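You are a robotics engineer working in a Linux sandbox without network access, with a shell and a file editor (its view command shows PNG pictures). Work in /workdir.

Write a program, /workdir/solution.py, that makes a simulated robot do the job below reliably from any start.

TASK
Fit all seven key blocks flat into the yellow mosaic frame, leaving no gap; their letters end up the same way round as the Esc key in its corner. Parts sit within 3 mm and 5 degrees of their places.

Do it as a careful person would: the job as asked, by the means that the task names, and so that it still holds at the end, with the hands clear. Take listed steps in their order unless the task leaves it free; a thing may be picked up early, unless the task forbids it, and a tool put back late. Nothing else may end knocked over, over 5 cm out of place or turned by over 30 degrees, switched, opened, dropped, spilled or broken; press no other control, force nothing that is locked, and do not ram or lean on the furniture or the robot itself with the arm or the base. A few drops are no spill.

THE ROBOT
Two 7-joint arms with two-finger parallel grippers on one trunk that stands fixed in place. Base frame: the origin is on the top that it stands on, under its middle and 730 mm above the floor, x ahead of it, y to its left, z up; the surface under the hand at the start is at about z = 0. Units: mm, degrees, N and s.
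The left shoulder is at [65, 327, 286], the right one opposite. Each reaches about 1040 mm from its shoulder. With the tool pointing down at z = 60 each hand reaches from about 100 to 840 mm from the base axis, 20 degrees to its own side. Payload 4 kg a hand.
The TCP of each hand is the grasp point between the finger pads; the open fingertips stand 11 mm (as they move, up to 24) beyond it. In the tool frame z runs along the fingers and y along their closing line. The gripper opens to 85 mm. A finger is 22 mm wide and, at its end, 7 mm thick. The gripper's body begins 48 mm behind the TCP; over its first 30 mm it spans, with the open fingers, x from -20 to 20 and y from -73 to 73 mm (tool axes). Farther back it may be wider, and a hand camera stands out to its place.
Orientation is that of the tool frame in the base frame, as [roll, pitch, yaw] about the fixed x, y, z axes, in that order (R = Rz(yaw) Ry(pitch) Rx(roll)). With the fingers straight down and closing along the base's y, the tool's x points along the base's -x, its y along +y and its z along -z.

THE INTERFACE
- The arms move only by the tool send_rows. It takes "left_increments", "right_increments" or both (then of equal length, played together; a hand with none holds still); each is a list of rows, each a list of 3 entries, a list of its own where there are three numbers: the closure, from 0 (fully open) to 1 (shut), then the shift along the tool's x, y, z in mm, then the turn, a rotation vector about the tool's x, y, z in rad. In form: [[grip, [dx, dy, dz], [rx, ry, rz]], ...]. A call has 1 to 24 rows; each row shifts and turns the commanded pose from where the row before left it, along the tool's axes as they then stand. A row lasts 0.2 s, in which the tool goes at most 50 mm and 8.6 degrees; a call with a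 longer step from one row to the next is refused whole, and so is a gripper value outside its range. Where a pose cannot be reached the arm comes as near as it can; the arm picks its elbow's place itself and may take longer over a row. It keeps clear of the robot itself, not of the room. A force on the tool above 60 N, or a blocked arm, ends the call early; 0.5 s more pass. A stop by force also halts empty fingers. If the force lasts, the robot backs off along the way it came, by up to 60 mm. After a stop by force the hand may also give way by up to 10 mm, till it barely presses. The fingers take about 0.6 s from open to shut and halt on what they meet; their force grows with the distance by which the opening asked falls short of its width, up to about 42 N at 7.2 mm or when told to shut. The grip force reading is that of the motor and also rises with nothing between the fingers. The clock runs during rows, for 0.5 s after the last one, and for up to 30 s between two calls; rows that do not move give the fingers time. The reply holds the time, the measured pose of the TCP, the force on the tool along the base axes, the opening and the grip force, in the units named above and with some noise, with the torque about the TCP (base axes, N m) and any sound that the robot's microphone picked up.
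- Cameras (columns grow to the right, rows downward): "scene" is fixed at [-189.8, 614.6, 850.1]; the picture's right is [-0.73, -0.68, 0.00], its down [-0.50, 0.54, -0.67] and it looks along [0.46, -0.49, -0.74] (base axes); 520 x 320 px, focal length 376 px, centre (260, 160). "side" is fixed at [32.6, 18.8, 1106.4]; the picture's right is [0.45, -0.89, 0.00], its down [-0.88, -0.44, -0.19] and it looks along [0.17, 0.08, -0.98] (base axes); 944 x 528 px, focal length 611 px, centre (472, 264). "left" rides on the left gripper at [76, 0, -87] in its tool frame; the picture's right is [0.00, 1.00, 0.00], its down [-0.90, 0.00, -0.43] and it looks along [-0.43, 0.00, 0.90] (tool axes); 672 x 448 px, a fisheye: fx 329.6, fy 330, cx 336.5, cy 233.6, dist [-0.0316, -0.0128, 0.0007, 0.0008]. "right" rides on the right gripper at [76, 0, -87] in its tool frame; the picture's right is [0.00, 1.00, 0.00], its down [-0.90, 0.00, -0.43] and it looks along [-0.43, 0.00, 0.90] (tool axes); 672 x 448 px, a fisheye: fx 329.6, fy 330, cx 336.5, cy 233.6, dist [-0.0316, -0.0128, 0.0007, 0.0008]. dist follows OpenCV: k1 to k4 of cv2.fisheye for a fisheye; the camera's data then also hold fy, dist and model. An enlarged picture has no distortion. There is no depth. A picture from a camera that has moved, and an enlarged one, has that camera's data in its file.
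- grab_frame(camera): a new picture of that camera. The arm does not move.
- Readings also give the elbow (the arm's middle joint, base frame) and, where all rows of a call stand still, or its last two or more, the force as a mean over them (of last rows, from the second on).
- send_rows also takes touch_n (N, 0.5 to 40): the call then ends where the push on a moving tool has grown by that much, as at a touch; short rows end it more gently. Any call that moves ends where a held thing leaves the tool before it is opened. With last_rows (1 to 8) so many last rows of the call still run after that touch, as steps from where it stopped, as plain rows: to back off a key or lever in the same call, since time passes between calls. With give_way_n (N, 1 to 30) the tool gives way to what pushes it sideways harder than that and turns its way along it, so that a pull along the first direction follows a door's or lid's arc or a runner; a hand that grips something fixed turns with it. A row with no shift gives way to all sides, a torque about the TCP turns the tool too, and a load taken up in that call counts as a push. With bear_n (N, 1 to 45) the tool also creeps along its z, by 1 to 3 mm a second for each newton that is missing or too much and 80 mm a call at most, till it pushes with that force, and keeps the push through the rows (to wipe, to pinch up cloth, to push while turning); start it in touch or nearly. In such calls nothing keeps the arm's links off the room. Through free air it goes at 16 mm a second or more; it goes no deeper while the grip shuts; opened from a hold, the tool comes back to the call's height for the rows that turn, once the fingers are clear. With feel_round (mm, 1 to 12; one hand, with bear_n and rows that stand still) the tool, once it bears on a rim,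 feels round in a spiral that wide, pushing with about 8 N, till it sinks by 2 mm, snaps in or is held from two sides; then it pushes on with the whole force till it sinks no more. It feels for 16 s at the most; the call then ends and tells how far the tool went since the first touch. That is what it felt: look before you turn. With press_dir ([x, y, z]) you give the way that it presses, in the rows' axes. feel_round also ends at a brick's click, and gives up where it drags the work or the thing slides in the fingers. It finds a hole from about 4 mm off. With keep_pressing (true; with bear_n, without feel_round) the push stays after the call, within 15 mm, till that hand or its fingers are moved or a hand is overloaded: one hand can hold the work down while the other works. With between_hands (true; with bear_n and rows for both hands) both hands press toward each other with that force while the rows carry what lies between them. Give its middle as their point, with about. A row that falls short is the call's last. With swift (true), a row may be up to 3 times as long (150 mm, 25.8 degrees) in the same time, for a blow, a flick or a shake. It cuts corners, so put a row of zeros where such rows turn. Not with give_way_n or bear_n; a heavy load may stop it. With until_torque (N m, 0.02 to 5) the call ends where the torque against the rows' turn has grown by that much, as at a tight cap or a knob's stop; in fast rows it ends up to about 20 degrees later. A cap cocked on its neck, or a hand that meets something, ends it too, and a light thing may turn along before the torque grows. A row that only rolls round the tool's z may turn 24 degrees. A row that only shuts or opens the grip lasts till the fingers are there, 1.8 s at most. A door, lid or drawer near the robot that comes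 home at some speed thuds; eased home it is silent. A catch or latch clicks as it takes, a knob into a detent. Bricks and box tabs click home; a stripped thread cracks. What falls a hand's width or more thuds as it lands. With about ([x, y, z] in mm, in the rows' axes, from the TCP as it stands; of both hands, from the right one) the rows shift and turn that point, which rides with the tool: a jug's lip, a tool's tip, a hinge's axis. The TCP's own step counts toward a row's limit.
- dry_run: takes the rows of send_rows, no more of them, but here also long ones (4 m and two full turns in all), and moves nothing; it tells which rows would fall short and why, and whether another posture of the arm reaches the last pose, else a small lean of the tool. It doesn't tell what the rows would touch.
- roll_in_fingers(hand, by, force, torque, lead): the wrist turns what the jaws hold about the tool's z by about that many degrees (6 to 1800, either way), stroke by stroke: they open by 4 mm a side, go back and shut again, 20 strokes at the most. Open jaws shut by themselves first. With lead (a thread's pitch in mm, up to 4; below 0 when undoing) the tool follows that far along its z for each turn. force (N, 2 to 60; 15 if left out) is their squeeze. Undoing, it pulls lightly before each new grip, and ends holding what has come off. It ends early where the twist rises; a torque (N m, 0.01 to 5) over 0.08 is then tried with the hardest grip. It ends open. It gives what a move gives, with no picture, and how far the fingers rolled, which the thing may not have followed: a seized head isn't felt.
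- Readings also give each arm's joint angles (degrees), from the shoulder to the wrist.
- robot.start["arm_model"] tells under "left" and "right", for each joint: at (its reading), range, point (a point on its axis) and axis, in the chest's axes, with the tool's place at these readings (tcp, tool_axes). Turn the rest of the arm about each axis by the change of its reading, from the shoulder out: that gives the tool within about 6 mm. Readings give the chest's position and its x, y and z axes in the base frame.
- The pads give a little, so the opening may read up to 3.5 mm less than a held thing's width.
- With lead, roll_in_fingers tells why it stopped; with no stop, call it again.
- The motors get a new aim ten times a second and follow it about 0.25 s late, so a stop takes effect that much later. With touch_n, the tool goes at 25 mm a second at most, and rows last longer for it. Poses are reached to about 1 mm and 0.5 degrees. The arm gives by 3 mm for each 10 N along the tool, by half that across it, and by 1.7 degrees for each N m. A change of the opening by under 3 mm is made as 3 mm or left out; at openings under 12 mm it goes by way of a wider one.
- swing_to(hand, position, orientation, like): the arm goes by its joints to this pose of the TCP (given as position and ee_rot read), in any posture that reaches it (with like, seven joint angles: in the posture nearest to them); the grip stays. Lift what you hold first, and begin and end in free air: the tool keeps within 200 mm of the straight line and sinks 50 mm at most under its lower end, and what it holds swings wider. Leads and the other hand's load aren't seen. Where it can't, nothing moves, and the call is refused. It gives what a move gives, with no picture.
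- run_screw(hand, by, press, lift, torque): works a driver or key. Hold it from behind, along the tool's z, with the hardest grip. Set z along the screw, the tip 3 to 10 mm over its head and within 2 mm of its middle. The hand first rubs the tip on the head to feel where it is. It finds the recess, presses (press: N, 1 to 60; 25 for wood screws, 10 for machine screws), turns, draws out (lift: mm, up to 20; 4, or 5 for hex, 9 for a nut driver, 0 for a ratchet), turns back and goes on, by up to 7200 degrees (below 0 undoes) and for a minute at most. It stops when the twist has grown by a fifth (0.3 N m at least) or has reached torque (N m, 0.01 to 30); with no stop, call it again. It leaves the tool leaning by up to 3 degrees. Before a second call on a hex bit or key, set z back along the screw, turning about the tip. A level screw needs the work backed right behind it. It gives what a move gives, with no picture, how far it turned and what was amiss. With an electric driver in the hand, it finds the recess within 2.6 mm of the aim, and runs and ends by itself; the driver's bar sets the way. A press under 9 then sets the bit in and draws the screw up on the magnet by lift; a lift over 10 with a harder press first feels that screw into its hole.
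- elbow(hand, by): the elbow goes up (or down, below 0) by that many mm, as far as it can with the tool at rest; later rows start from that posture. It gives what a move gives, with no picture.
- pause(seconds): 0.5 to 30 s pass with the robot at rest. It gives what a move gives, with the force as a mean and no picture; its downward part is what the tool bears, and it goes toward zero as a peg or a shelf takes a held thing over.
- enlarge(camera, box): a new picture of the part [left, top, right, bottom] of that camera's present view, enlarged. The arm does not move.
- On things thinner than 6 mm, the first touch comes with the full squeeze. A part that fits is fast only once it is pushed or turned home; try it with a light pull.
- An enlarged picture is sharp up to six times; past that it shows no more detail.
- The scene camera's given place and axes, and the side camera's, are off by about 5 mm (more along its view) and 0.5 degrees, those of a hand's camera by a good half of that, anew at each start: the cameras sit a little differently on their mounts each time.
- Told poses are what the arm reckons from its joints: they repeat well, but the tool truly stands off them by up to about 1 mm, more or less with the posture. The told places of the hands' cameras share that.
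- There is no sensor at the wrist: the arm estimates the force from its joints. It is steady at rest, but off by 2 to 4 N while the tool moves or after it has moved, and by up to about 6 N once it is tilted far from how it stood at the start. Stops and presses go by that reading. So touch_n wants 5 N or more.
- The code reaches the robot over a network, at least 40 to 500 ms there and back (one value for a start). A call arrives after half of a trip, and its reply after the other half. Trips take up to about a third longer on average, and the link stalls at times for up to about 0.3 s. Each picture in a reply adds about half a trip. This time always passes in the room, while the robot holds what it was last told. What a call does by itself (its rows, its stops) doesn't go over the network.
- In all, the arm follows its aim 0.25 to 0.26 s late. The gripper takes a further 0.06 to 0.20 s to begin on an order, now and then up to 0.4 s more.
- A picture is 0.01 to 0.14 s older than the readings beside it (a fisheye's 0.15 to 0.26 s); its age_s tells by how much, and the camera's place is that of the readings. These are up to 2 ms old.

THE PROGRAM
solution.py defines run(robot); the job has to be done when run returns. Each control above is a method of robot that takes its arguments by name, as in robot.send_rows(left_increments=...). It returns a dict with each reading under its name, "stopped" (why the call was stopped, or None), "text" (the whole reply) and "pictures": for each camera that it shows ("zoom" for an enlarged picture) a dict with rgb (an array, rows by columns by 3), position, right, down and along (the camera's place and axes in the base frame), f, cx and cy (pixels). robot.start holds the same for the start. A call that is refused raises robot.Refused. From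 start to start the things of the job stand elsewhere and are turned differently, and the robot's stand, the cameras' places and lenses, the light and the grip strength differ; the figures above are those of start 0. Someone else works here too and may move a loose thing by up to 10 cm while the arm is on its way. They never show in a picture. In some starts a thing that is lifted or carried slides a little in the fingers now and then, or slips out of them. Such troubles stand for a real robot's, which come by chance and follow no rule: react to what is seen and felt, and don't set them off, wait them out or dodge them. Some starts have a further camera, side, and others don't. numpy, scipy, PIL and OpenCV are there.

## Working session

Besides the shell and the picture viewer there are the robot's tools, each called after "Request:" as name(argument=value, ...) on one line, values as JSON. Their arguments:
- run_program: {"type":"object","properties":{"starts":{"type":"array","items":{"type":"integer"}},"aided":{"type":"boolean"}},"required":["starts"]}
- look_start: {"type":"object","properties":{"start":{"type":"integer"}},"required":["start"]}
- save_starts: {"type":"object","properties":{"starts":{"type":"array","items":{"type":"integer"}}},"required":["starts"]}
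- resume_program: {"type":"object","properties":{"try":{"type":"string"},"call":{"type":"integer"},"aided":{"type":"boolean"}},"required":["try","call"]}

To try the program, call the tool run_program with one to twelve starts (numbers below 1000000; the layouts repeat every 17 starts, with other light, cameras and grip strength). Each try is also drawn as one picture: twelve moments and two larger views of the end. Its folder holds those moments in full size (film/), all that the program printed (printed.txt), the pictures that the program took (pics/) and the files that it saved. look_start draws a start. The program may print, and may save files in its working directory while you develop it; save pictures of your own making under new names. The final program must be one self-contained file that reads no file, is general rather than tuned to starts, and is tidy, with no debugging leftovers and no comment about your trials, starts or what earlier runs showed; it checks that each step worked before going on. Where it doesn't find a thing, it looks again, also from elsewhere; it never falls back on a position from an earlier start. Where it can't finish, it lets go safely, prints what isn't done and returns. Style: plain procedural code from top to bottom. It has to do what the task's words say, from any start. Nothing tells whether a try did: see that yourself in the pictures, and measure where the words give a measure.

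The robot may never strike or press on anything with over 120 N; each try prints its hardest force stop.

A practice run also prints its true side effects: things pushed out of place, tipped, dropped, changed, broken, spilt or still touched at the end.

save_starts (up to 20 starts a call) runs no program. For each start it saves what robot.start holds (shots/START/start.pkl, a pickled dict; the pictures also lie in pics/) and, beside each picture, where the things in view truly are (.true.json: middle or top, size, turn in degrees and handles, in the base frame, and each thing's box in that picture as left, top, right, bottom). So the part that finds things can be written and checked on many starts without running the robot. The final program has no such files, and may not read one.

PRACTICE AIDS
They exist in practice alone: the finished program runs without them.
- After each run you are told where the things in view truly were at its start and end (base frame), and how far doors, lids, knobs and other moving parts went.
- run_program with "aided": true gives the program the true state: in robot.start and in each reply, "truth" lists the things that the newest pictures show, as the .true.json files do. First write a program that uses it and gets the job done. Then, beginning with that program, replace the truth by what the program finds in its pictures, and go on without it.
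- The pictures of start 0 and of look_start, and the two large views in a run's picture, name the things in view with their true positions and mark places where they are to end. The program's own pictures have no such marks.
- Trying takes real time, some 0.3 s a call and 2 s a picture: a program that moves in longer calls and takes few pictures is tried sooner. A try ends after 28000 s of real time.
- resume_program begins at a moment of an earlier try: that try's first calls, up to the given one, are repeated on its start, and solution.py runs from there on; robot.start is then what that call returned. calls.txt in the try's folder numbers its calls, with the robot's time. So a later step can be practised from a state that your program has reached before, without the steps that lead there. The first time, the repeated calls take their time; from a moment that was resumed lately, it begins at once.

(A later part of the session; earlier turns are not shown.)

View /workdir/dev/r1.png

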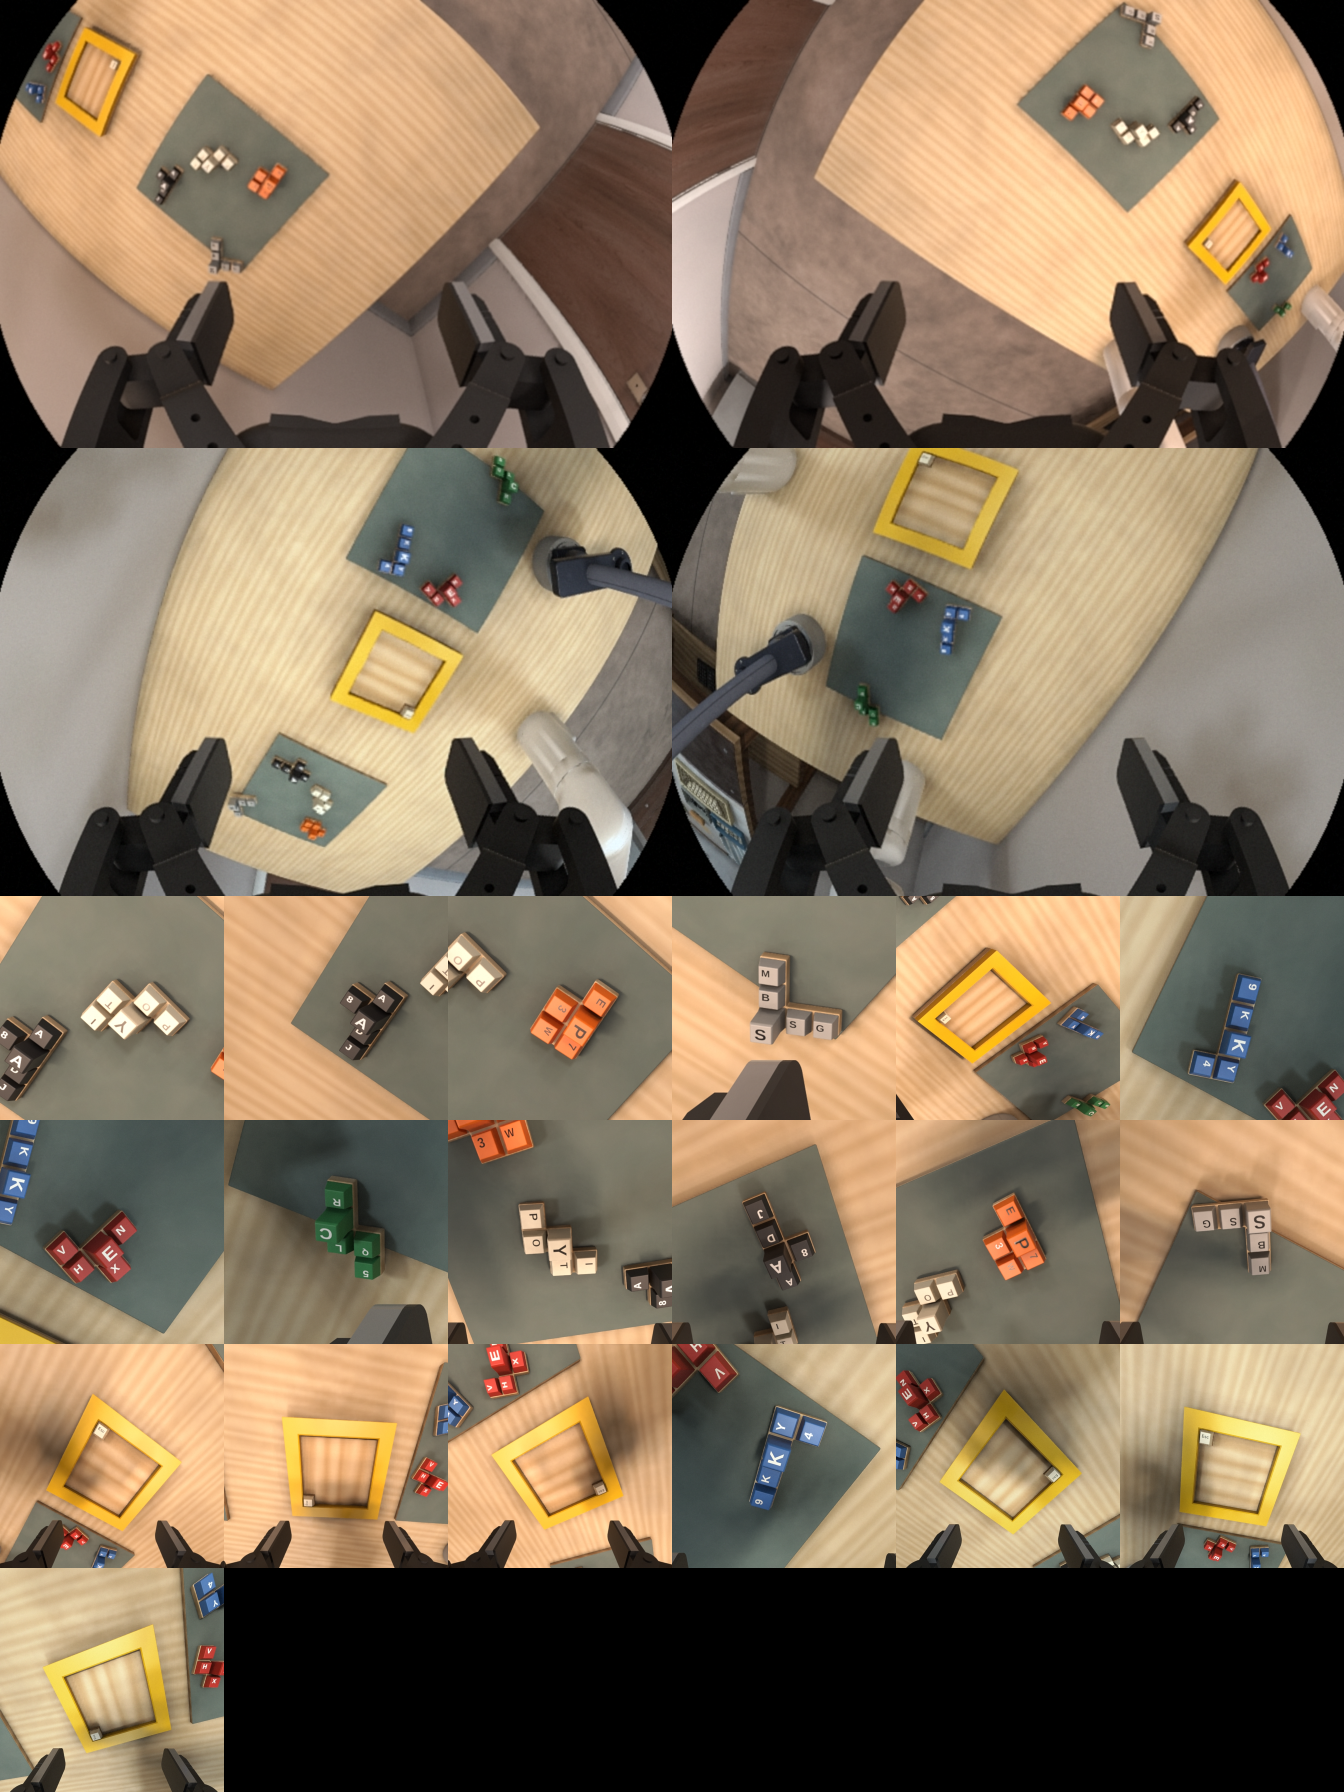

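Request:
run_program(starts=[18,19,21,22,23,24,25,26], aided=true)

```text
start 18: the program ran to its end; ended at 96 s after 50 calls; force stops 0; side effects: none; picture: runs/006_start18/film.png
truly, at the start (base frame, mm): mosaic frame middle [387.0, 179.0, 14.0], turned -165.0 degrees; blue key block middle [413.0, -135.0, 26.0], turned 35.0 degrees; red key block middle [240.0, -45.0, 26.0], turned 53.0 degrees; cream key block middle [291.0, 411.0, 26.0], turned 20.0 degrees; green key block middle [273.0, -152.0, 26.0], turned 37.0 degrees; black key block middle [422.0, 401.0, 23.0], turned -124.0 degrees; orange key block middle [234.0, 549.0, 26.0], turned -7.0 degrees; grey key block middle [350.0, 580.0, 26.0], turned -11.0 degrees; right block board middle [299.0, -143.0, 5.0], turned -78.0 degrees; left block board middle [288.0, 475.0, 5.0], turned -89.0 degrees
truly, at the end (base frame, mm): mosaic frame middle [387.0, 179.0, 14.0], turned -165.0 degrees; blue key block middle [413.0, -135.0, 26.0], turned 35.0 degrees; red key block middle [240.0, -45.0, 26.0], turned 53.0 degrees; cream key block middle [291.0, 411.0, 26.0], turned 20.0 degrees; green key block middle [273.0, -152.0, 26.0], turned 37.0 degrees; black key block middle [422.0, 401.0, 23.0], turned -124.0 degrees; orange key block middle [234.0, 549.0, 26.0], turned -7.0 degrees; grey key block middle [350.0, 580.0, 26.0], turned -11.0 degrees; left block board middle [288.0, 475.0, 5.0], turned -89.0 degrees; right block board middle [299.0, -143.0, 5.0], turned -78.0 degrees
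z of: [360.0, -130.0]"]
near mosaic frame True left 61.9 [372.5, 185.9, 149.4] [-180.0, -0.1, -24.9] [52.9, 19.5, 36.2, 119.9, -16.1, 45.2, 18.1] nominal [ 25.  18.   0. 119.  -0.  43.   0.] None ["left joints allow a turn about the tool's z of: [250.0, -260.0]"]
near mosaic frame True left 66.3 [398.8, 187.3, 149.5] [-179.9, 0.1, -144.9] [26.7, 20.0, 5.2, 115.0, -2.5, 45.0, 124.9] nominal [ 23.  20.   0. 115.   0.  45. 122.] None ["left joints allow a turn about the tool's z of: [130.0, -360.0]"]
park True left 73.1 [233.9, 550.0, 469.5] [-179.9, -0.1, 51.5] [-4.0, -6.4, 41.2, 81.1, 4.4, 103.5, -5.5] nominal [-52.  -4.   0.  80.   0. 103.   0.] None ["left joints allow a turn about the tool's z of: [220.0, -170.0]"]
near blue key block True right 75.6 [404.8, -147.8, 129.8] [179.9, 0.0, 59.0] [11.1, 26.6, -22.6, 111.7, 14.5, 44.3, 17.0] nominal [ 28.  25.   0. 112.   0.  43.  31.] None ["right joints allow a turn about the tool's z of: [270.0, -210.0]"]
near red key block True right 78.4 [224.7, -45.0, 130.4] [-179.9, 0.0, -2.4] [52.3, 18.8, -9.3, 122.7, 4.8, 38.7, -67.2] nominal [ 60.  18.   0. 123.  -0.  38. -62.] None ["right joints allow a turn about the tool's z of: [170.0, -320.0]"]
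near green key block True right 83.3 [284.9, -162.2, 130.1] [-179.9, 0.2, 140.0] [-0.2, 19.5, -45.5, 129.8, 22.7, 38.6, 78.2] nominal [ 37.  13.   0. 131.   0.  36. 103.] None ["right joints allow a turn about the tool's z of: [360.0, -170.0]"]
near mosaic frame True right 86.5 [401.5, 178.4, 149.2] [179.9, -0.1, 177.5] [38.3, 55.7, -44.2, 59.8, 36.1, 76.7, 101.1] nominal [ 56.  49.   0.  61.  -0.  70. 122.] None ["right joints allow a turn about the tool's z of: [320.0, -80.0]"]
near mosaic frame True right 90.9 [378.1, 166.1, 149.7] [-179.9, 0.1, 57.3] [48.2, 47.1, -18.6, 66.8, 14.5, 68.4, -9.3] nominal [57. 45.  0. 67. -0. 67.  0.] None ["right joints allow a turn about the tool's z of: [200.0, -210.0]"]
near mosaic frame True right 95.4 [379.4, 191.9, 149.8] [-180.0, 0.0, -62.4] [63.1, 48.6, 10.5, 61.1, -8.3, 71.0, -115.8] nominal [  59.   49.    0.   61.    0.   70. -121.] None ["right joints allow a turn about the tool's z of: [70.0, -320.0]"]
left hand would fall short: row 1 (row 1: the arm would meet the robot's body; short by 44.0 mm and 9.0 degrees; no clear posture reaches the last pose from here)
right hand would fall short: row 1 (row 1: the arm would meet the robot's body; short by 24.0 mm and 9.0 degrees; no clear posture reaches the last pose from here)

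start 19: the program ran to its end; ended at 89 s after 50 calls; force stops 0; side effects: none; picture: runs/006_start19/film.png
truly, at the start (base frame, mm): mosaic frame middle [270.0, 189.0, 14.0], turned 157.0 degrees; blue key block middle [462.0, -84.0, 18.0], turned -71.0 degrees; red key block middle [321.0, 38.0, 24.0], turned -111.0 degrees; cream key block middle [429.0, 327.0, 17.0], turned 154.0 degrees; green key block middle [364.0, -185.0, 26.0], turned -90.0 degrees; black key block middle [439.0, 445.0, 22.0], turned -149.0 degrees; orange key block middle [281.0, 616.0, 22.0], turned 180.0 degrees; grey key block middle [322.0, 404.0, 26.0], turned 167.0 degrees; left block board middle [298.0, 480.0, 5.0], turned -90.0 degrees; right block board middle [296.0, -108.0, 5.0], turned -73.0 degrees
truly, at the end (base frame, mm): mosaic frame middle [270.0, 189.0, 14.0], turned 157.0 degrees; blue key block middle [462.0, -84.0, 18.0], turned -71.0 degrees; red key block middle [321.0, 38.0, 24.0], turned -111.0 degrees; cream key block middle [429.0, 327.0, 17.0], turned 154.0 degrees; green key block middle [364.0, -185.0, 26.0], turned -90.0 degrees; black key block middle [439.0, 445.0, 22.0], turned -149.0 degrees; orange key block middle [281.0, 616.0, 22.0], turned 180.0 degrees; grey key block middle [322.0, 404.0, 26.0], turned 167.0 degrees; left block board middle [298.0, 480.0, 5.0], turned -90.0 degrees; right block board middle [296.0, -108.0, 5.0], turned -73.0 degrees
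ol's z of: [360.0, -50.0]"]
near mosaic frame True left 57.2 [275.7, 185.3, 150.6] [180.0, -0.2, -34.0] [5.6, 10.3, -31.6, 131.6, 8.4, 39.8, -9.2] nominal [ 34.   8.   0. 132.  -0.  39.   0.] None ["left joints allow a turn about the tool's z of: [270.0, -180.0]"]
near mosaic frame True left 61.3 [282.7, 195.7, 150.9] [-179.8, -0.1, -154.1] [-20.8, 17.4, -61.5, 131.0, 22.5, 42.7, 97.5] nominal [ 31.   8.   0. 132.  -0.  39. 124.] None ["left joints allow a turn about the tool's z of: [150.0, -300.0]"]
park True left 67.8 [231.3, 552.3, 470.6] [179.7, -0.2, 52.3] [-77.2, -3.2, -22.0, 79.3, -1.5, 103.5, 2.5] nominal [-53.  -3.   0.  80.  -0. 103.   0.] None ["left joints allow a turn about the tool's z of: [170.0, -180.0]"]
near blue key block True right 70.3 [454.5, -96.8, 129.3] [-179.9, 0.2, 61.7] [14.6, 34.3, -23.9, 98.3, 17.0, 51.3, 16.0] nominal [31. 32.  0. 99.  0. 50. 31.] None ["right joints allow a turn about the tool's z of: [260.0, -200.0]"]
near red key block True right 73.1 [305.5, 39.7, 130.1] [-180.0, 0.0, -5.3] [52.1, 30.3, -5.9, 102.0, 4.0, 48.0, -65.3] nominal [ 56.  30.   0. 102.  -0.  48. -62.] None ["right joints allow a turn about the tool's z of: [170.0, -290.0]"]
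near green key block True right 77.4 [373.3, -197.1, 129.8] [179.8, 0.1, 125.8] [-10.3, 26.2, -44.0, 120.1, 26.7, 43.4, 75.2] nominal [ 23.  19.   0. 121.   0.  39. 103.] None ["right joints allow a turn about the tool's z of: [360.0, -150.0]"]
near mosaic frame True right 80.6 [283.9, 190.8, 149.3] [-179.9, -0.1, -171.8] [43.2, 52.3, -50.3, 72.0, 39.5, 73.1, 95.0] nominal [ 67.  43.   0.  73.  -0.  64. 122.] None ["right joints allow a turn about the tool's z of: [330.0, -90.0]"]
near mosaic frame True right 84.8 [262.9, 174.8, 150.0] [-179.8, 0.0, 68.4] [55.2, 41.9, -23.0, 78.5, 16.8, 62.9, -12.1] nominal [68. 40.  0. 79. -0. 61.  1.] None ["right joints allow a turn about the tool's z of: [210.0, -220.0]"]
near mosaic frame True right 88.9 [259.6, 200.5, 149.5] [-179.9, 0.0, -51.9] [73.7, 42.3, 8.4, 73.8, -6.2, 64.1, -116.8] nominal [  69.   42.    0.   74.    0.   64. -121.] None ["right joints allow a turn about the tool's z of: [90.0, -330.0]"]
left hand would fall short: row 1 (row 1: the arm would meet the robot's body; short by 338.0 mm and 70.0 degrees; no clear posture reaches the last pose from here)
right hand would fall short: row 1 (row 1: the arm would meet the robot's body; short by 25.0 mm and 12.0 degrees; no clear posture reaches the last pose from here)

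start 21: the program ran to its end; ended at 113 s after 49 calls; force stops 0; side effects: none; picture: runs/006_start21/film.png
truly, at the start (base frame, mm): mosaic frame middle [368.0, 196.0, 14.0], turned 10.0 degrees; blue key block middle [435.0, -128.0, 25.0], turned 68.0 degrees; red key block middle [391.0, 46.0, 26.0], turned -85.0 degrees; cream key block middle [242.0, 614.0, 26.0], turned -175.0 degrees; green key block middle [279.0, 40.0, 23.0], turned 1.0 degrees; black key block middle [397.0, 453.0, 22.0], turned 4.0 degrees; orange key block middle [329.0, 565.0, 26.0], turned -3.0 degrees; grey key block middle [316.0, 349.0, 21.0], turned -160.0 degrees; right block board middle [303.0, -96.0, 5.0], turned -82.0 degrees; left block board middle [261.0, 495.0, 5.0], turned -85.0 degrees
truly, at the end (base frame, mm): mosaic frame middle [368.0, 196.0, 14.0], turned 10.0 degrees; blue key block middle [435.0, -128.0, 25.0], turned 68.0 degrees; red key block middle [391.0, 46.0, 26.0], turned -85.0 degrees; cream key block middle [242.0, 614.0, 26.0], turned -175.0 degrees; green key block middle [279.0, 40.0, 23.0], turned 1.0 degrees; black key block middle [397.0, 453.0, 22.0], turned 4.0 degrees; orange key block middle [329.0, 565.0, 26.0], turned -3.0 degrees; grey key block middle [316.0, 349.0, 21.0], turned -160.0 degrees; left block board middle [261.0, 495.0, 5.0], turned -85.0 degrees; right block board middle [303.0, -96.0, 5.0], turned -82.0 degrees
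of: [360.0, -130.0]"]
near mosaic frame True left 72.4 [352.3, 202.3, 149.9] [-179.8, 0.0, -23.8] [-9.6, 20.1, -41.7, 121.9, 19.3, 44.5, -20.6] nominal [ 24.  15.   0. 123.   0.  42.  -0.] None ["left joints allow a turn about the tool's z of: [260.0, -260.0]"]
near mosaic frame True left 77.4 [378.7, 205.0, 150.1] [-179.9, 0.0, -144.0] [-27.7, 38.2, -73.1, 117.6, 44.1, 58.4, 76.0] nominal [ 21.  17.   0. 119.  -0.  43. 123.] None ["left joints allow a turn about the tool's z of: [130.0, -360.0]"]
park True left 85.4 [211.2, 566.7, 469.7] [179.9, 0.0, 57.0] [-113.1, -3.7, -49.5, 78.8, -3.0, 103.6, 5.9] nominal [-58.  -3.   0.  80.  -0. 103.   1.] None ["left joints allow a turn about the tool's z of: [170.0, -220.0]"]
near blue key block True right 88.4 [427.0, -140.2, 129.3] [-179.9, 0.2, 58.4] [11.2, 29.2, -22.5, 107.2, 14.9, 46.7, 16.9] nominal [ 27.  27.   0. 108.   0.  45.  31.] None ["right joints allow a turn about the tool's z of: [270.0, -210.0]"]
near red key block True right 92.0 [376.2, 49.3, 129.9] [179.9, -0.1, -11.3] [48.3, 35.4, -2.8, 91.7, 2.2, 52.9, -63.2] nominal [ 50.  35.   0.  92.   0.  53. -62.] None ["right joints allow a turn about the tool's z of: [160.0, -290.0]"]
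near green key block True right 98.4 [293.7, 34.6, 130.0] [179.9, 0.1, 159.6] [25.3, 39.0, -49.7, 103.1, 36.0, 55.1, 69.3] nominal [ 57.  29.   0. 104.   0.  47. 102.] None ["right joints allow a turn about the tool's z of: [340.0, -130.0]"]
near mosaic frame True right 101.4 [383.0, 195.7, 150.0] [179.9, 0.0, 179.6] [39.6, 57.8, -49.3, 58.2, 40.7, 79.1, 99.1] nominal [ 58.  49.   0.  60.  -0.  71. 121.] None ["right joints allow a turn about the tool's z of: [310.0, -80.0]"]
near mosaic frame True right 106.3 [360.6, 183.3, 150.1] [179.9, -0.1, 59.7] [48.3, 48.6, -24.3, 65.3, 19.3, 69.7, -12.0] nominal [60. 46.  0. 66.  0. 68. -0.] None ["right joints allow a turn about the tool's z of: [200.0, -210.0]"]
near mosaic frame True right 111.5 [360.7, 208.6, 149.7] [180.0, 0.0, -60.3] [62.3, 49.3, 3.6, 59.5, -2.9, 71.4, -119.2] nominal [  61.   49.    0.   59.   -0.   71. -121.] None ["right joints allow a turn about the tool's z of: [70.0, -330.0]"]
left hand would fall short: row 1 (row 1: the arm would meet the robot's body; short by 46.0 mm and 10.0 degrees; no clear posture reaches the last pose from here)
right hand would fall short: row 1 (row 1: the arm would meet the robot's body; short by 25.0 mm and 10.0 degrees; no clear posture reaches the last pose from here)

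start 22: the program ran to its end; ended at 94 s after 48 calls; force stops 0; side effects: none; picture: runs/006_start22/film.png
truly, at the start (base frame, mm): mosaic frame middle [395.0, -230.0, 14.0], turned -56.0 degrees; blue key block middle [439.0, -600.0, 26.0], turned 175.0 degrees; red key block middle [363.0, -403.0, 23.0], turned -77.0 degrees; cream key block middle [315.0, 39.0, 26.0], turned -154.0 degrees; green key block middle [288.0, -585.0, 26.0], turned -101.0 degrees; black key block middle [418.0, 5.0, 26.0], turned -126.0 degrees; orange key block middle [476.0, 97.0, 22.0], turned 116.0 degrees; grey key block middle [295.0, 189.0, 20.0], turned 30.0 degrees; left block board middle [339.0, 38.0, 5.0], turned -92.0 degrees; right block board middle [348.0, -548.0, 5.0], turned -109.0 degrees
truly, at the end (base frame, mm): mosaic frame middle [395.0, -230.0, 14.0], turned -56.0 degrees; blue key block middle [439.0, -600.0, 26.0], turned 175.0 degrees; red key block middle [363.0, -403.0, 23.0], turned -77.0 degrees; cream key block middle [315.0, 39.0, 26.0], turned -154.0 degrees; green key block middle [288.0, -585.0, 26.0], turned -101.0 degrees; black key block middle [418.0, 5.0, 26.0], turned -126.0 degrees; orange key block middle [476.0, 97.0, 22.0], turned 116.0 degrees; grey key block middle [295.0, 189.0, 20.0], turned 30.0 degrees; left block board middle [339.0, 38.0, 5.0], turned -92.0 degrees; right block board middle [348.0, -548.0, 5.0], turned -109.0 degrees
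.0]"]
near mosaic frame True left 61.6 [387.1, -217.1, 149.5] [-179.8, -0.2, -59.4] [51.3, 54.1, -20.4, 52.4, 17.2, 75.7, -8.6] nominal [59. 52.  0. 53.  0. 74.  0.] None ["left joints allow a turn about the tool's z of: [200.0, -190.0]"]
near mosaic frame True left 66.0 [409.2, -229.6, 148.7] [-179.9, -0.3, -179.4] [45.7, 61.7, -40.8, 43.2, 35.1, 83.7, 106.9] nominal [ 58.  57.   0.  44.  -0.  79. 122.] None ["left joints allow a turn about the tool's z of: [70.0, -300.0]"]
park True left 70.9 [304.0, 194.0, 468.2] [-179.8, -0.3, -29.3] [6.8, -3.6, -19.9, 80.1, -1.1, 102.9, 2.3] nominal [ 29.  -4.   0.  81.   0. 103.   0.] None ["left joints allow a turn about the tool's z of: [170.0, -180.0]"]
near blue key block True right 73.6 [424.3, -598.8, 129.5] [-180.0, 0.0, -5.4] [-53.6, 33.8, -25.5, 99.6, 18.0, 50.7, 14.9] nominal [-36.  31.   0. 100.  -0.  49.  31.] None ["right joints allow a turn about the tool's z of: [260.0, -200.0]"]
near red key block True right 76.7 [357.9, -388.3, 129.9] [180.0, -0.3, -73.6] [-18.5, 16.2, -9.0, 127.1, 4.6, 37.0, -67.5] nominal [-11.  16.   0. 127.   0.  37. -63.] None ["right joints allow a turn about the tool's z of: [200.0, -330.0]"]
near green key block True right 81.2 [278.8, -596.9, 129.7] [179.9, -0.2, 51.8] [-81.4, 25.7, -40.2, 119.2, 23.9, 43.1, 78.0] nominal [-51.  20.   0. 120.  -0.  40. 103.] None ["right joints allow a turn about the tool's z of: [350.0, -150.0]"]
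near mosaic frame True right 84.6 [405.1, -239.7, 149.5] [-180.0, 0.3, 136.9] [-28.1, 32.4, -60.8, 115.4, 36.0, 53.3, 85.0] nominal [ 15.  19.   0. 117.   0.  44. 122.] None ["right joints allow a turn about the tool's z of: [360.0, -130.0]"]
near mosaic frame True right 89.1 [380.1, -233.9, 149.3] [-179.9, 0.1, 16.6] [-6.9, 19.4, -29.4, 119.7, 13.5, 44.1, -14.3] nominal [ 17.  17.   0. 120.  -0.  43.   0.] None ["right joints allow a turn about the tool's z of: [260.0, -260.0]"]
near mosaic frame True right 93.6 [398.6, -214.9, 150.0] [179.9, -0.2, -103.3] [18.3, 19.1, -0.5, 116.3, 0.4, 44.7, -122.3] nominal [  19.   19.    0.  116.    0.   45. -122.] None ["right joints allow a turn about the tool's z of: [130.0, -360.0]"]
left hand would fall short: row 1 (row 1: the arm would meet the robot's body; short by 33.0 mm and 4.0 degrees; no clear posture reaches the last pose from here)
right hand would fall short: row 1 (row 1: the arm would meet the robot's body; short by 199.0 mm and 82.0 degrees; no clear posture reaches the last pose from here)

start 23: the program ran to its end; ended at 99 s after 49 calls; force stops 0; side effects: none; picture: runs/006_start23/film.png
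truly, at the start (base frame, mm): mosaic frame middle [362.0, 171.0, 14.0], turned -8.0 degrees; blue key block middle [423.0, -124.0, 26.0], turned 39.0 degrees; red key block middle [345.0, -253.0, 26.0], turned 175.0 degrees; cream key block middle [332.0, 322.0, 26.0], turned -172.0 degrees; green key block middle [392.0, 4.0, 22.0], turned -134.0 degrees; black key block middle [454.0, 318.0, 26.0], turned 159.0 degrees; orange key block middle [378.0, 542.0, 26.0], turned -179.0 degrees; grey key block middle [279.0, 515.0, 26.0], turned -159.0 degrees; left block board middle [348.0, 418.0, 5.0], turned -89.0 degrees; right block board middle [371.0, -143.0, 5.0], turned -84.0 degrees
truly, at the end (base frame, mm): mosaic frame middle [362.0, 171.0, 14.0], turned -8.0 degrees; blue key block middle [423.0, -124.0, 26.0], turned 39.0 degrees; red key block middle [345.0, -253.0, 26.0], turned 175.0 degrees; cream key block middle [332.0, 322.0, 26.0], turned -172.0 degrees; green key block middle [392.0, 4.0, 22.0], turned -134.0 degrees; black key block middle [454.0, 318.0, 26.0], turned 159.0 degrees; orange key block middle [378.0, 542.0, 26.0], turned -179.0 degrees; grey key block middle [279.0, 515.0, 26.0], turned -159.0 degrees; left block board middle [348.0, 418.0, 5.0], turned -89.0 degrees; right block board middle [371.0, -143.0, 5.0], turned -84.0 degrees
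z of: [360.0, -130.0]"]
near mosaic frame True left 61.6 [348.1, 178.2, 149.6] [-180.0, 0.1, -27.8] [52.4, 16.7, 30.8, 122.6, -12.4, 43.7, 14.1] nominal [ 28.  16.   0. 122.   0.  43.   0.] None ["left joints allow a turn about the tool's z of: [260.0, -260.0]"]
near mosaic frame True left 66.1 [374.1, 178.8, 149.5] [179.8, -0.2, -147.7] [26.9, 18.2, 1.8, 117.8, -0.9, 44.2, 123.1] nominal [ 26.  18.   0. 118.  -0.  44. 122.] None ["left joints allow a turn about the tool's z of: [130.0, -360.0]"]
park True left 71.9 [273.2, 510.5, 468.7] [179.8, -0.2, 40.2] [-0.9, -5.8, 34.6, 81.3, 3.2, 103.2, -4.1] nominal [-40.  -4.   0.  80.  -0. 103.   0.] None ["left joints allow a turn about the tool's z of: [220.0, -170.0]"]
near blue key block True right 75.4 [417.0, -136.8, 129.7] [-180.0, 0.1, 59.5] [14.4, 27.9, -19.3, 108.7, 12.6, 45.6, 19.0] nominal [ 28.  26.   0. 109.   0.  45.  31.] None ["right joints allow a turn about the tool's z of: [270.0, -210.0]"]
near red key block True right 79.4 [335.7, -242.4, 129.7] [-179.8, -0.1, -44.6] [23.7, 14.1, 7.4, 130.1, -3.1, 35.7, -58.6] nominal [ 18.  14.   0. 130.  -0.  36. -62.] None ["right joints allow a turn about the tool's z of: [200.0, -330.0]"]
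near green key block True right 86.8 [404.7, -4.3, 129.4] [-179.9, 0.0, 145.3] [17.7, 40.5, -41.6, 94.9, 31.1, 56.8, 75.3] nominal [ 43.  33.   0.  96.   0.  51. 102.] None ["right joints allow a turn about the tool's z of: [330.0, -130.0]"]
near mosaic frame True right 89.0 [376.1, 171.0, 149.8] [-179.9, -0.2, 179.1] [37.6, 54.0, -46.3, 65.1, 37.1, 75.2, 98.7] nominal [ 58.  46.   0.  66.  -0.  68. 121.] None ["right joints allow a turn about the tool's z of: [320.0, -90.0]"]
near mosaic frame True right 93.5 [354.2, 158.1, 149.4] [-179.9, 0.0, 58.9] [48.5, 44.7, -19.9, 72.1, 15.1, 65.7, -10.3] nominal [59. 43.  0. 73. -0. 64.  0.] None ["right joints allow a turn about the tool's z of: [210.0, -210.0]"]
near mosaic frame True right 97.9 [354.5, 183.6, 149.3] [179.9, 0.2, -61.0] [64.9, 45.8, 10.2, 67.0, -8.1, 67.8, -115.7] nominal [  60.   46.    0.   67.   -0.   67. -121.] None ["right joints allow a turn about the tool's z of: [80.0, -330.0]"]
left hand would fall short: row 1 (row 1: the arm would meet the robot's body; short by 43.0 mm and 8.0 degrees; no clear posture reaches the last pose from here)
right hand would fall short: row 1 (row 1: the arm would meet the robot's body; short by 25.0 mm and 10.0 degrees; no clear posture reaches the last pose from here)

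start 24: the program ran to its end; ended at 109 s after 49 calls; force stops 0; side effects: none; picture: runs/006_start24/film.png
truly, at the start (base frame, mm): mosaic frame middle [342.0, 106.0, 14.0], turned -11.0 degrees; blue key block middle [360.0, -147.0, 26.0], turned -156.0 degrees; red key block middle [250.0, -202.0, 26.0], turned 89.0 degrees; cream key block middle [232.0, 360.0, 26.0], turned 89.0 degrees; green key block middle [332.0, -326.0, 26.0], turned -121.0 degrees; black key block middle [303.0, 280.0, 25.0], turned 159.0 degrees; orange key block middle [313.0, 461.0, 26.0], turned -39.0 degrees; grey key block middle [400.0, 450.0, 26.0], turned -179.0 degrees; right block board middle [309.0, -211.0, 5.0], turned -85.0 degrees; left block board middle [295.0, 412.0, 5.0], turned -98.0 degrees
truly, at the end (base frame, mm): mosaic frame middle [342.0, 106.0, 14.0], turned -11.0 degrees; blue key block middle [360.0, -147.0, 26.0], turned -156.0 degrees; red key block middle [250.0, -202.0, 26.0], turned 89.0 degrees; cream key block middle [232.0, 360.0, 26.0], turned 89.0 degrees; green key block middle [332.0, -326.0, 26.0], turned -121.0 degrees; black key block middle [303.0, 280.0, 25.0], turned 159.0 degrees; orange key block middle [313.0, 461.0, 26.0], turned -39.0 degrees; grey key block middle [400.0, 450.0, 26.0], turned -179.0 degrees; left block board middle [295.0, 412.0, 5.0], turned -98.0 degrees; right block board middle [309.0, -211.0, 5.0], turned -85.0 degrees
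f: [360.0, -130.0]"]
near mosaic frame True left 75.0 [328.8, 115.8, 149.5] [-179.9, 0.1, -38.8] [47.8, 17.6, 11.7, 119.0, -4.9, 43.9, 5.8] nominal [ 39.  18.   0. 119.   0.  44.   0.] None ["left joints allow a turn about the tool's z of: [260.0, -260.0]"]
near mosaic frame True left 79.3 [354.1, 111.9, 149.9] [180.0, 0.0, -158.9] [25.0, 20.9, -14.7, 114.5, 7.3, 45.5, 114.9] nominal [ 37.  20.   0. 115.  -0.  45. 122.] None ["left joints allow a turn about the tool's z of: [130.0, -360.0]"]
park True left 85.0 [308.3, 459.3, 469.5] [-180.0, -0.1, 27.1] [-6.3, -4.4, 19.1, 80.7, 1.5, 103.3, -1.4] nominal [-27.  -4.   0.  80.  -0. 103.   0.] None ["left joints allow a turn about the tool's z of: [180.0, -170.0]"]
near blue key block True right 87.7 [352.5, -159.7, 129.9] [-179.9, 0.0, 61.4] [13.0, 21.2, -21.5, 120.7, 11.8, 40.1, 19.1] nominal [ 30.  19.   0. 121.  -0.  39.  31.] None ["right joints allow a turn about the tool's z of: [280.0, -230.0]"]
near red key block True right 91.0 [266.4, -172.3, 130.1] [-179.8, -0.1, -25.9] [34.7, 11.1, -2.8, 134.5, 1.0, 34.2, -64.1] nominal [ 37.  11.   0. 135.  -0.  34. -63.] None ["right joints allow a turn about the tool's z of: [210.0, -340.0]"]
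near green key block True right 95.4 [333.9, -340.3, 130.0] [-180.0, -0.2, 100.7] [-21.4, 14.3, -22.2, 131.3, 8.9, 35.8, 93.3] nominal [ -2.  13.   0. 132.  -0.  35. 103.] None ["right joints allow a turn about the tool's z of: [360.0, -170.0]"]
near mosaic frame True right 99.3 [355.6, 105.7, 149.2] [-179.9, -0.1, 177.3] [34.1, 43.9, -39.0, 82.0, 28.8, 64.5, 99.4] nominal [ 56.  38.   0.  83.  -0.  59. 122.] None ["right joints allow a turn about the tool's z of: [340.0, -100.0]"]
near mosaic frame True right 103.6 [332.9, 93.9, 149.2] [180.0, 0.1, 57.2] [51.5, 35.5, -9.0, 87.8, 6.2, 57.3, -5.0] nominal [57. 35.  0. 88. -0. 57. -0.] None ["right joints allow a turn about the tool's z of: [220.0, -220.0]"]
near mosaic frame True right 108.0 [334.2, 119.4, 149.1] [180.0, 0.2, -62.9] [71.0, 38.3, 21.5, 84.0, -15.4, 60.5, -109.1] nominal [  59.   37.    0.   83.   -0.   59. -121.] None ["right joints allow a turn about the tool's z of: [100.0, -340.0]"]
left hand would fall short: row 1 (row 1: the arm would meet the robot's body; short by 41.0 mm and 8.0 degrees; no clear posture reaches the last pose from here)
right hand would fall short: row 1 (row 1: the arm would meet the robot's body; short by 25.0 mm and 12.0 degrees; no clear posture reaches the last pose from here)

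start 25: the program ran to its end; ended at 100 s after 48 calls; force stops 0; side effects: none; picture: runs/006_start25/film.png
truly, at the start (base frame, mm): mosaic frame middle [240.0, 200.0, 14.0], turned 62.0 degrees; blue key block middle [393.0, 85.0, 18.0], turned -2.0 degrees; red key block middle [250.0, 29.0, 25.0], turned -86.0 degrees; cream key block middle [285.0, 358.0, 26.0], turned 174.0 degrees; green key block middle [314.0, -188.0, 26.0], turned 40.0 degrees; black key block middle [298.0, 447.0, 26.0], turned 6.0 degrees; orange key block middle [257.0, 530.0, 26.0], turned -98.0 degrees; grey key block middle [321.0, 626.0, 20.0], turned 29.0 degrees; left block board middle [285.0, 475.0, 5.0], turned -89.0 degrees; right block board middle [336.0, -92.0, 5.0], turned -83.0 degrees
truly, at the end (base frame, mm): mosaic frame middle [240.0, 200.0, 14.0], turned 62.0 degrees; blue key block middle [393.0, 85.0, 18.0], turned -2.0 degrees; red key block middle [250.0, 29.0, 25.0], turned -86.0 degrees; cream key block middle [285.0, 358.0, 26.0], turned 174.0 degrees; green key block middle [314.0, -188.0, 26.0], turned 40.0 degrees; black key block middle [298.0, 447.0, 26.0], turned 6.0 degrees; orange key block middle [257.0, 530.0, 26.0], turned -98.0 degrees; grey key block middle [321.0, 626.0, 20.0], turned 29.0 degrees; left block board middle [285.0, 475.0, 5.0], turned -89.0 degrees; right block board middle [336.0, -92.0, 5.0], turned -83.0 degrees
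s z of: [360.0, -50.0]"]
near mosaic frame True left 62.6 [269.2, 177.5, 149.0] [-179.9, -0.1, -36.2] [-12.4, 15.9, -57.2, 131.3, 20.6, 41.6, -23.3] nominal [ 36.   8.   0. 133.   0.  39.  -0.] None ["left joints allow a turn about the tool's z of: [270.0, -170.0]"]
near mosaic frame True left 67.3 [277.4, 190.3, 149.5] [-180.0, 0.0, -156.1] [-28.0, 39.6, -89.9, 131.0, 47.7, 59.6, 65.0] nominal [ 33.   8.   0. 133.  -0.  39. 123.] None ["left joints allow a turn about the tool's z of: [150.0, -290.0]"]
park True left 74.5 [245.3, 540.3, 469.3] [179.8, 0.0, 48.6] [-136.4, 13.1, -106.6, 78.6, 12.8, 104.7, -15.8] nominal [-49.  -3.   0.  80.  -0. 103.   0.] None ["left joints allow a turn about the tool's z of: [220.0, -170.0]"]
near blue key block True right 77.9 [390.7, 70.7, 129.5] [-180.0, 0.1, 81.3] [32.4, 42.4, -31.2, 85.3, 24.1, 59.2, 11.9] nominal [50. 38.  0. 86.  0. 56. 31.] None ["right joints allow a turn about the tool's z of: [250.0, -190.0]"]
near red key block True right 81.3 [235.0, 28.1, 130.2] [-179.7, -0.2, 2.4] [55.4, 25.9, -11.4, 110.7, 7.2, 43.8, -68.5] nominal [ 64.  25.   0. 111.   0.  43. -62.] None ["right joints allow a turn about the tool's z of: [160.0, -300.0]"]
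near green key block True right 86.0 [323.9, -199.8, 130.2] [179.7, 0.0, 129.4] [-12.6, 22.0, -48.8, 127.8, 26.0, 40.0, 75.0] nominal [ 26.  15.   0. 129.  -0.  36. 103.] None ["right joints allow a turn about the tool's z of: [360.0, -160.0]"]
near mosaic frame True right 89.8 [254.8, 203.2, 150.8] [-179.9, 0.0, -168.6] [46.0, 52.9, -51.8, 71.7, 40.7, 73.9, 94.4] nominal [ 70.  43.   0.  73.   0.  65. 121.] None ["right joints allow a turn about the tool's z of: [330.0, -90.0]"]
near mosaic frame True right 94.5 [235.1, 185.6, 150.5] [-179.8, 0.1, 71.3] [57.6, 42.4, -24.5, 78.0, 17.9, 63.6, -13.1] nominal [71. 40.  0. 79. -0. 62.  0.] None ["right joints allow a turn about the tool's z of: [210.0, -220.0]"]
near mosaic frame True right 99.1 [230.6, 211.2, 150.5] [-179.9, 0.1, -48.7] [75.9, 42.3, 6.7, 73.6, -5.1, 64.2, -117.5] nominal [  72.   42.    0.   73.   -0.   64. -121.] None ["right joints allow a turn about the tool's z of: [90.0, -330.0]"]
left hand would fall short: row 1 (row 1: the arm would meet the other arm; short by 393.0 mm and 80.0 degrees; no clear posture reaches the last pose from here)
right hand would fall short: row 1 (row 1: the arm would meet the robot's body; short by 24.0 mm and 12.0 degrees; no clear posture reaches the last pose from here)

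start 26: the program ran to its end; ended at 115 s after 48 calls; force stops 0; side effects: none; picture: runs/006_start26/film.png
truly, at the start (base frame, mm): mosaic frame middle [411.0, 222.0, 14.0], turned -95.0 degrees; blue key block middle [436.0, -129.0, 26.0], turned 17.0 degrees; red key block middle [351.0, -218.0, 26.0], turned -24.0 degrees; cream key block middle [290.0, 389.0, 26.0], turned 155.0 degrees; green key block middle [441.0, 23.0, 26.0], turned 115.0 degrees; black key block middle [440.0, 405.0, 26.0], turned 171.0 degrees; orange key block middle [396.0, 519.0, 26.0], turned 69.0 degrees; grey key block middle [382.0, 620.0, 26.0], turned 50.0 degrees; right block board middle [370.0, -101.0, 5.0], turned -77.0 degrees; left block board middle [333.0, 479.0, 5.0], turned -87.0 degrees
truly, at the end (base frame, mm): mosaic frame middle [411.0, 222.0, 14.0], turned -95.0 degrees; blue key block middle [436.0, -129.0, 26.0], turned 17.0 degrees; red key block middle [351.0, -218.0, 26.0], turned -24.0 degrees; cream key block middle [290.0, 389.0, 26.0], turned 155.0 degrees; green key block middle [441.0, 23.0, 26.0], turned 115.0 degrees; black key block middle [440.0, 405.0, 26.0], turned 171.0 degrees; orange key block middle [396.0, 519.0, 26.0], turned 69.0 degrees; grey key block middle [382.0, 620.0, 26.0], turned 50.0 degrees; left block board middle [333.0, 479.0, 5.0], turned -87.0 degrees; right block board middle [370.0, -101.0, 5.0], turned -77.0 degrees
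 of: [360.0, -120.0]"]
near mosaic frame True left 72.8 [396.3, 226.9, 149.2] [-179.9, 0.0, -17.2] [25.9, 18.4, 11.3, 117.8, -5.0, 44.2, 5.7] nominal [ 17.  18.   0. 118.   0.  44.  -0.] None ["left joints allow a turn about the tool's z of: [250.0, -250.0]"]
near mosaic frame True left 78.1 [421.9, 232.8, 149.7] [-180.0, 0.0, -137.1] [2.0, 22.1, -16.9, 113.0, 8.8, 46.1, 113.2] nominal [ 15.  21.   0. 113.  -0.  46. 122.] None ["left joints allow a turn about the tool's z of: [120.0, -360.0]"]
park True left 84.7 [267.0, 517.6, 469.6] [179.8, -0.2, 42.0] [-24.7, -4.4, 16.0, 80.7, 1.1, 103.2, -1.1] nominal [-42.  -4.   0.  80.  -0. 103.   0.] None ["left joints allow a turn about the tool's z of: [180.0, -170.0]"]
near blue key block True right 87.7 [428.1, -141.7, 129.3] [-180.0, 0.3, 58.3] [13.2, 28.8, -19.4, 107.1, 12.9, 46.5, 18.9] nominal [ 27.  27.   0. 108.   0.  45.  31.] None ["right joints allow a turn about the tool's z of: [270.0, -210.0]"]
near red key block True right 92.4 [339.4, -209.1, 129.8] [-179.8, -0.1, -38.9] [27.4, 15.7, 5.1, 127.5, -2.3, 36.6, -59.5] nominal [ 23.  16.   0. 127.  -0.  37. -62.] None ["right joints allow a turn about the tool's z of: [200.0, -330.0]"]
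near green key block True right 99.0 [452.9, 13.9, 129.3] [-179.7, 0.1, 142.7] [19.2, 45.2, -39.5, 84.3, 30.9, 62.0, 77.6] nominal [ 41.  39.   0.  85.   0.  56. 101.] None ["right joints allow a turn about the tool's z of: [320.0, -120.0]"]
near mosaic frame True right 102.0 [426.3, 221.3, 150.1] [-180.0, 0.0, 177.7] [44.1, 62.4, -42.7, 42.1, 37.1, 84.7, 106.4] nominal [ 56.  57.   0.  43.   0.  80. 121.] None ["right joints allow a turn about the tool's z of: [300.0, -70.0]"]
near mosaic frame True right 107.4 [403.1, 208.6, 150.2] [-180.0, -0.1, 57.5] [49.3, 54.6, -21.7, 51.7, 18.1, 76.4, -9.1] nominal [58. 53.  0. 52.  0. 75. -0.] None ["right joints allow a turn about the tool's z of: [190.0, -200.0]"]
near mosaic frame True right 112.8 [404.9, 235.1, 149.5] [179.9, -0.1, -62.6] [59.2, 57.0, 2.0, 43.1, -1.6, 80.0, -120.3] nominal [  59.   57.    0.   43.    0.   80. -121.] None ["right joints allow a turn about the tool's z of: [60.0, -310.0]"]
left hand would fall short: row 1 (row 1: the arm would meet the robot's body; short by 43.0 mm and 9.0 degrees; no clear posture reaches the last pose from here)
right hand would fall short: row 1 (row 1: the arm would meet the robot's body; short by 25.0 mm and 9.0 degrees; no clear posture reaches the last pose from here)
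```

```bash
cd /workdir; python3 -c "
import pickle,numpy as np,cv2
o=pickle.load(open('runs/003_start8/views.pkl','rb'))
m=np.vstack([np.hstack([o[14][1]['rgb'],o[17][1]['rgb']]),np.hstack([o[18][1]['rgb'],o[19][1]['rgb']])]);cv2.imwrite(f'dev/z0.png',m[:,:,::-1])
"
```

```text
(no output)
```

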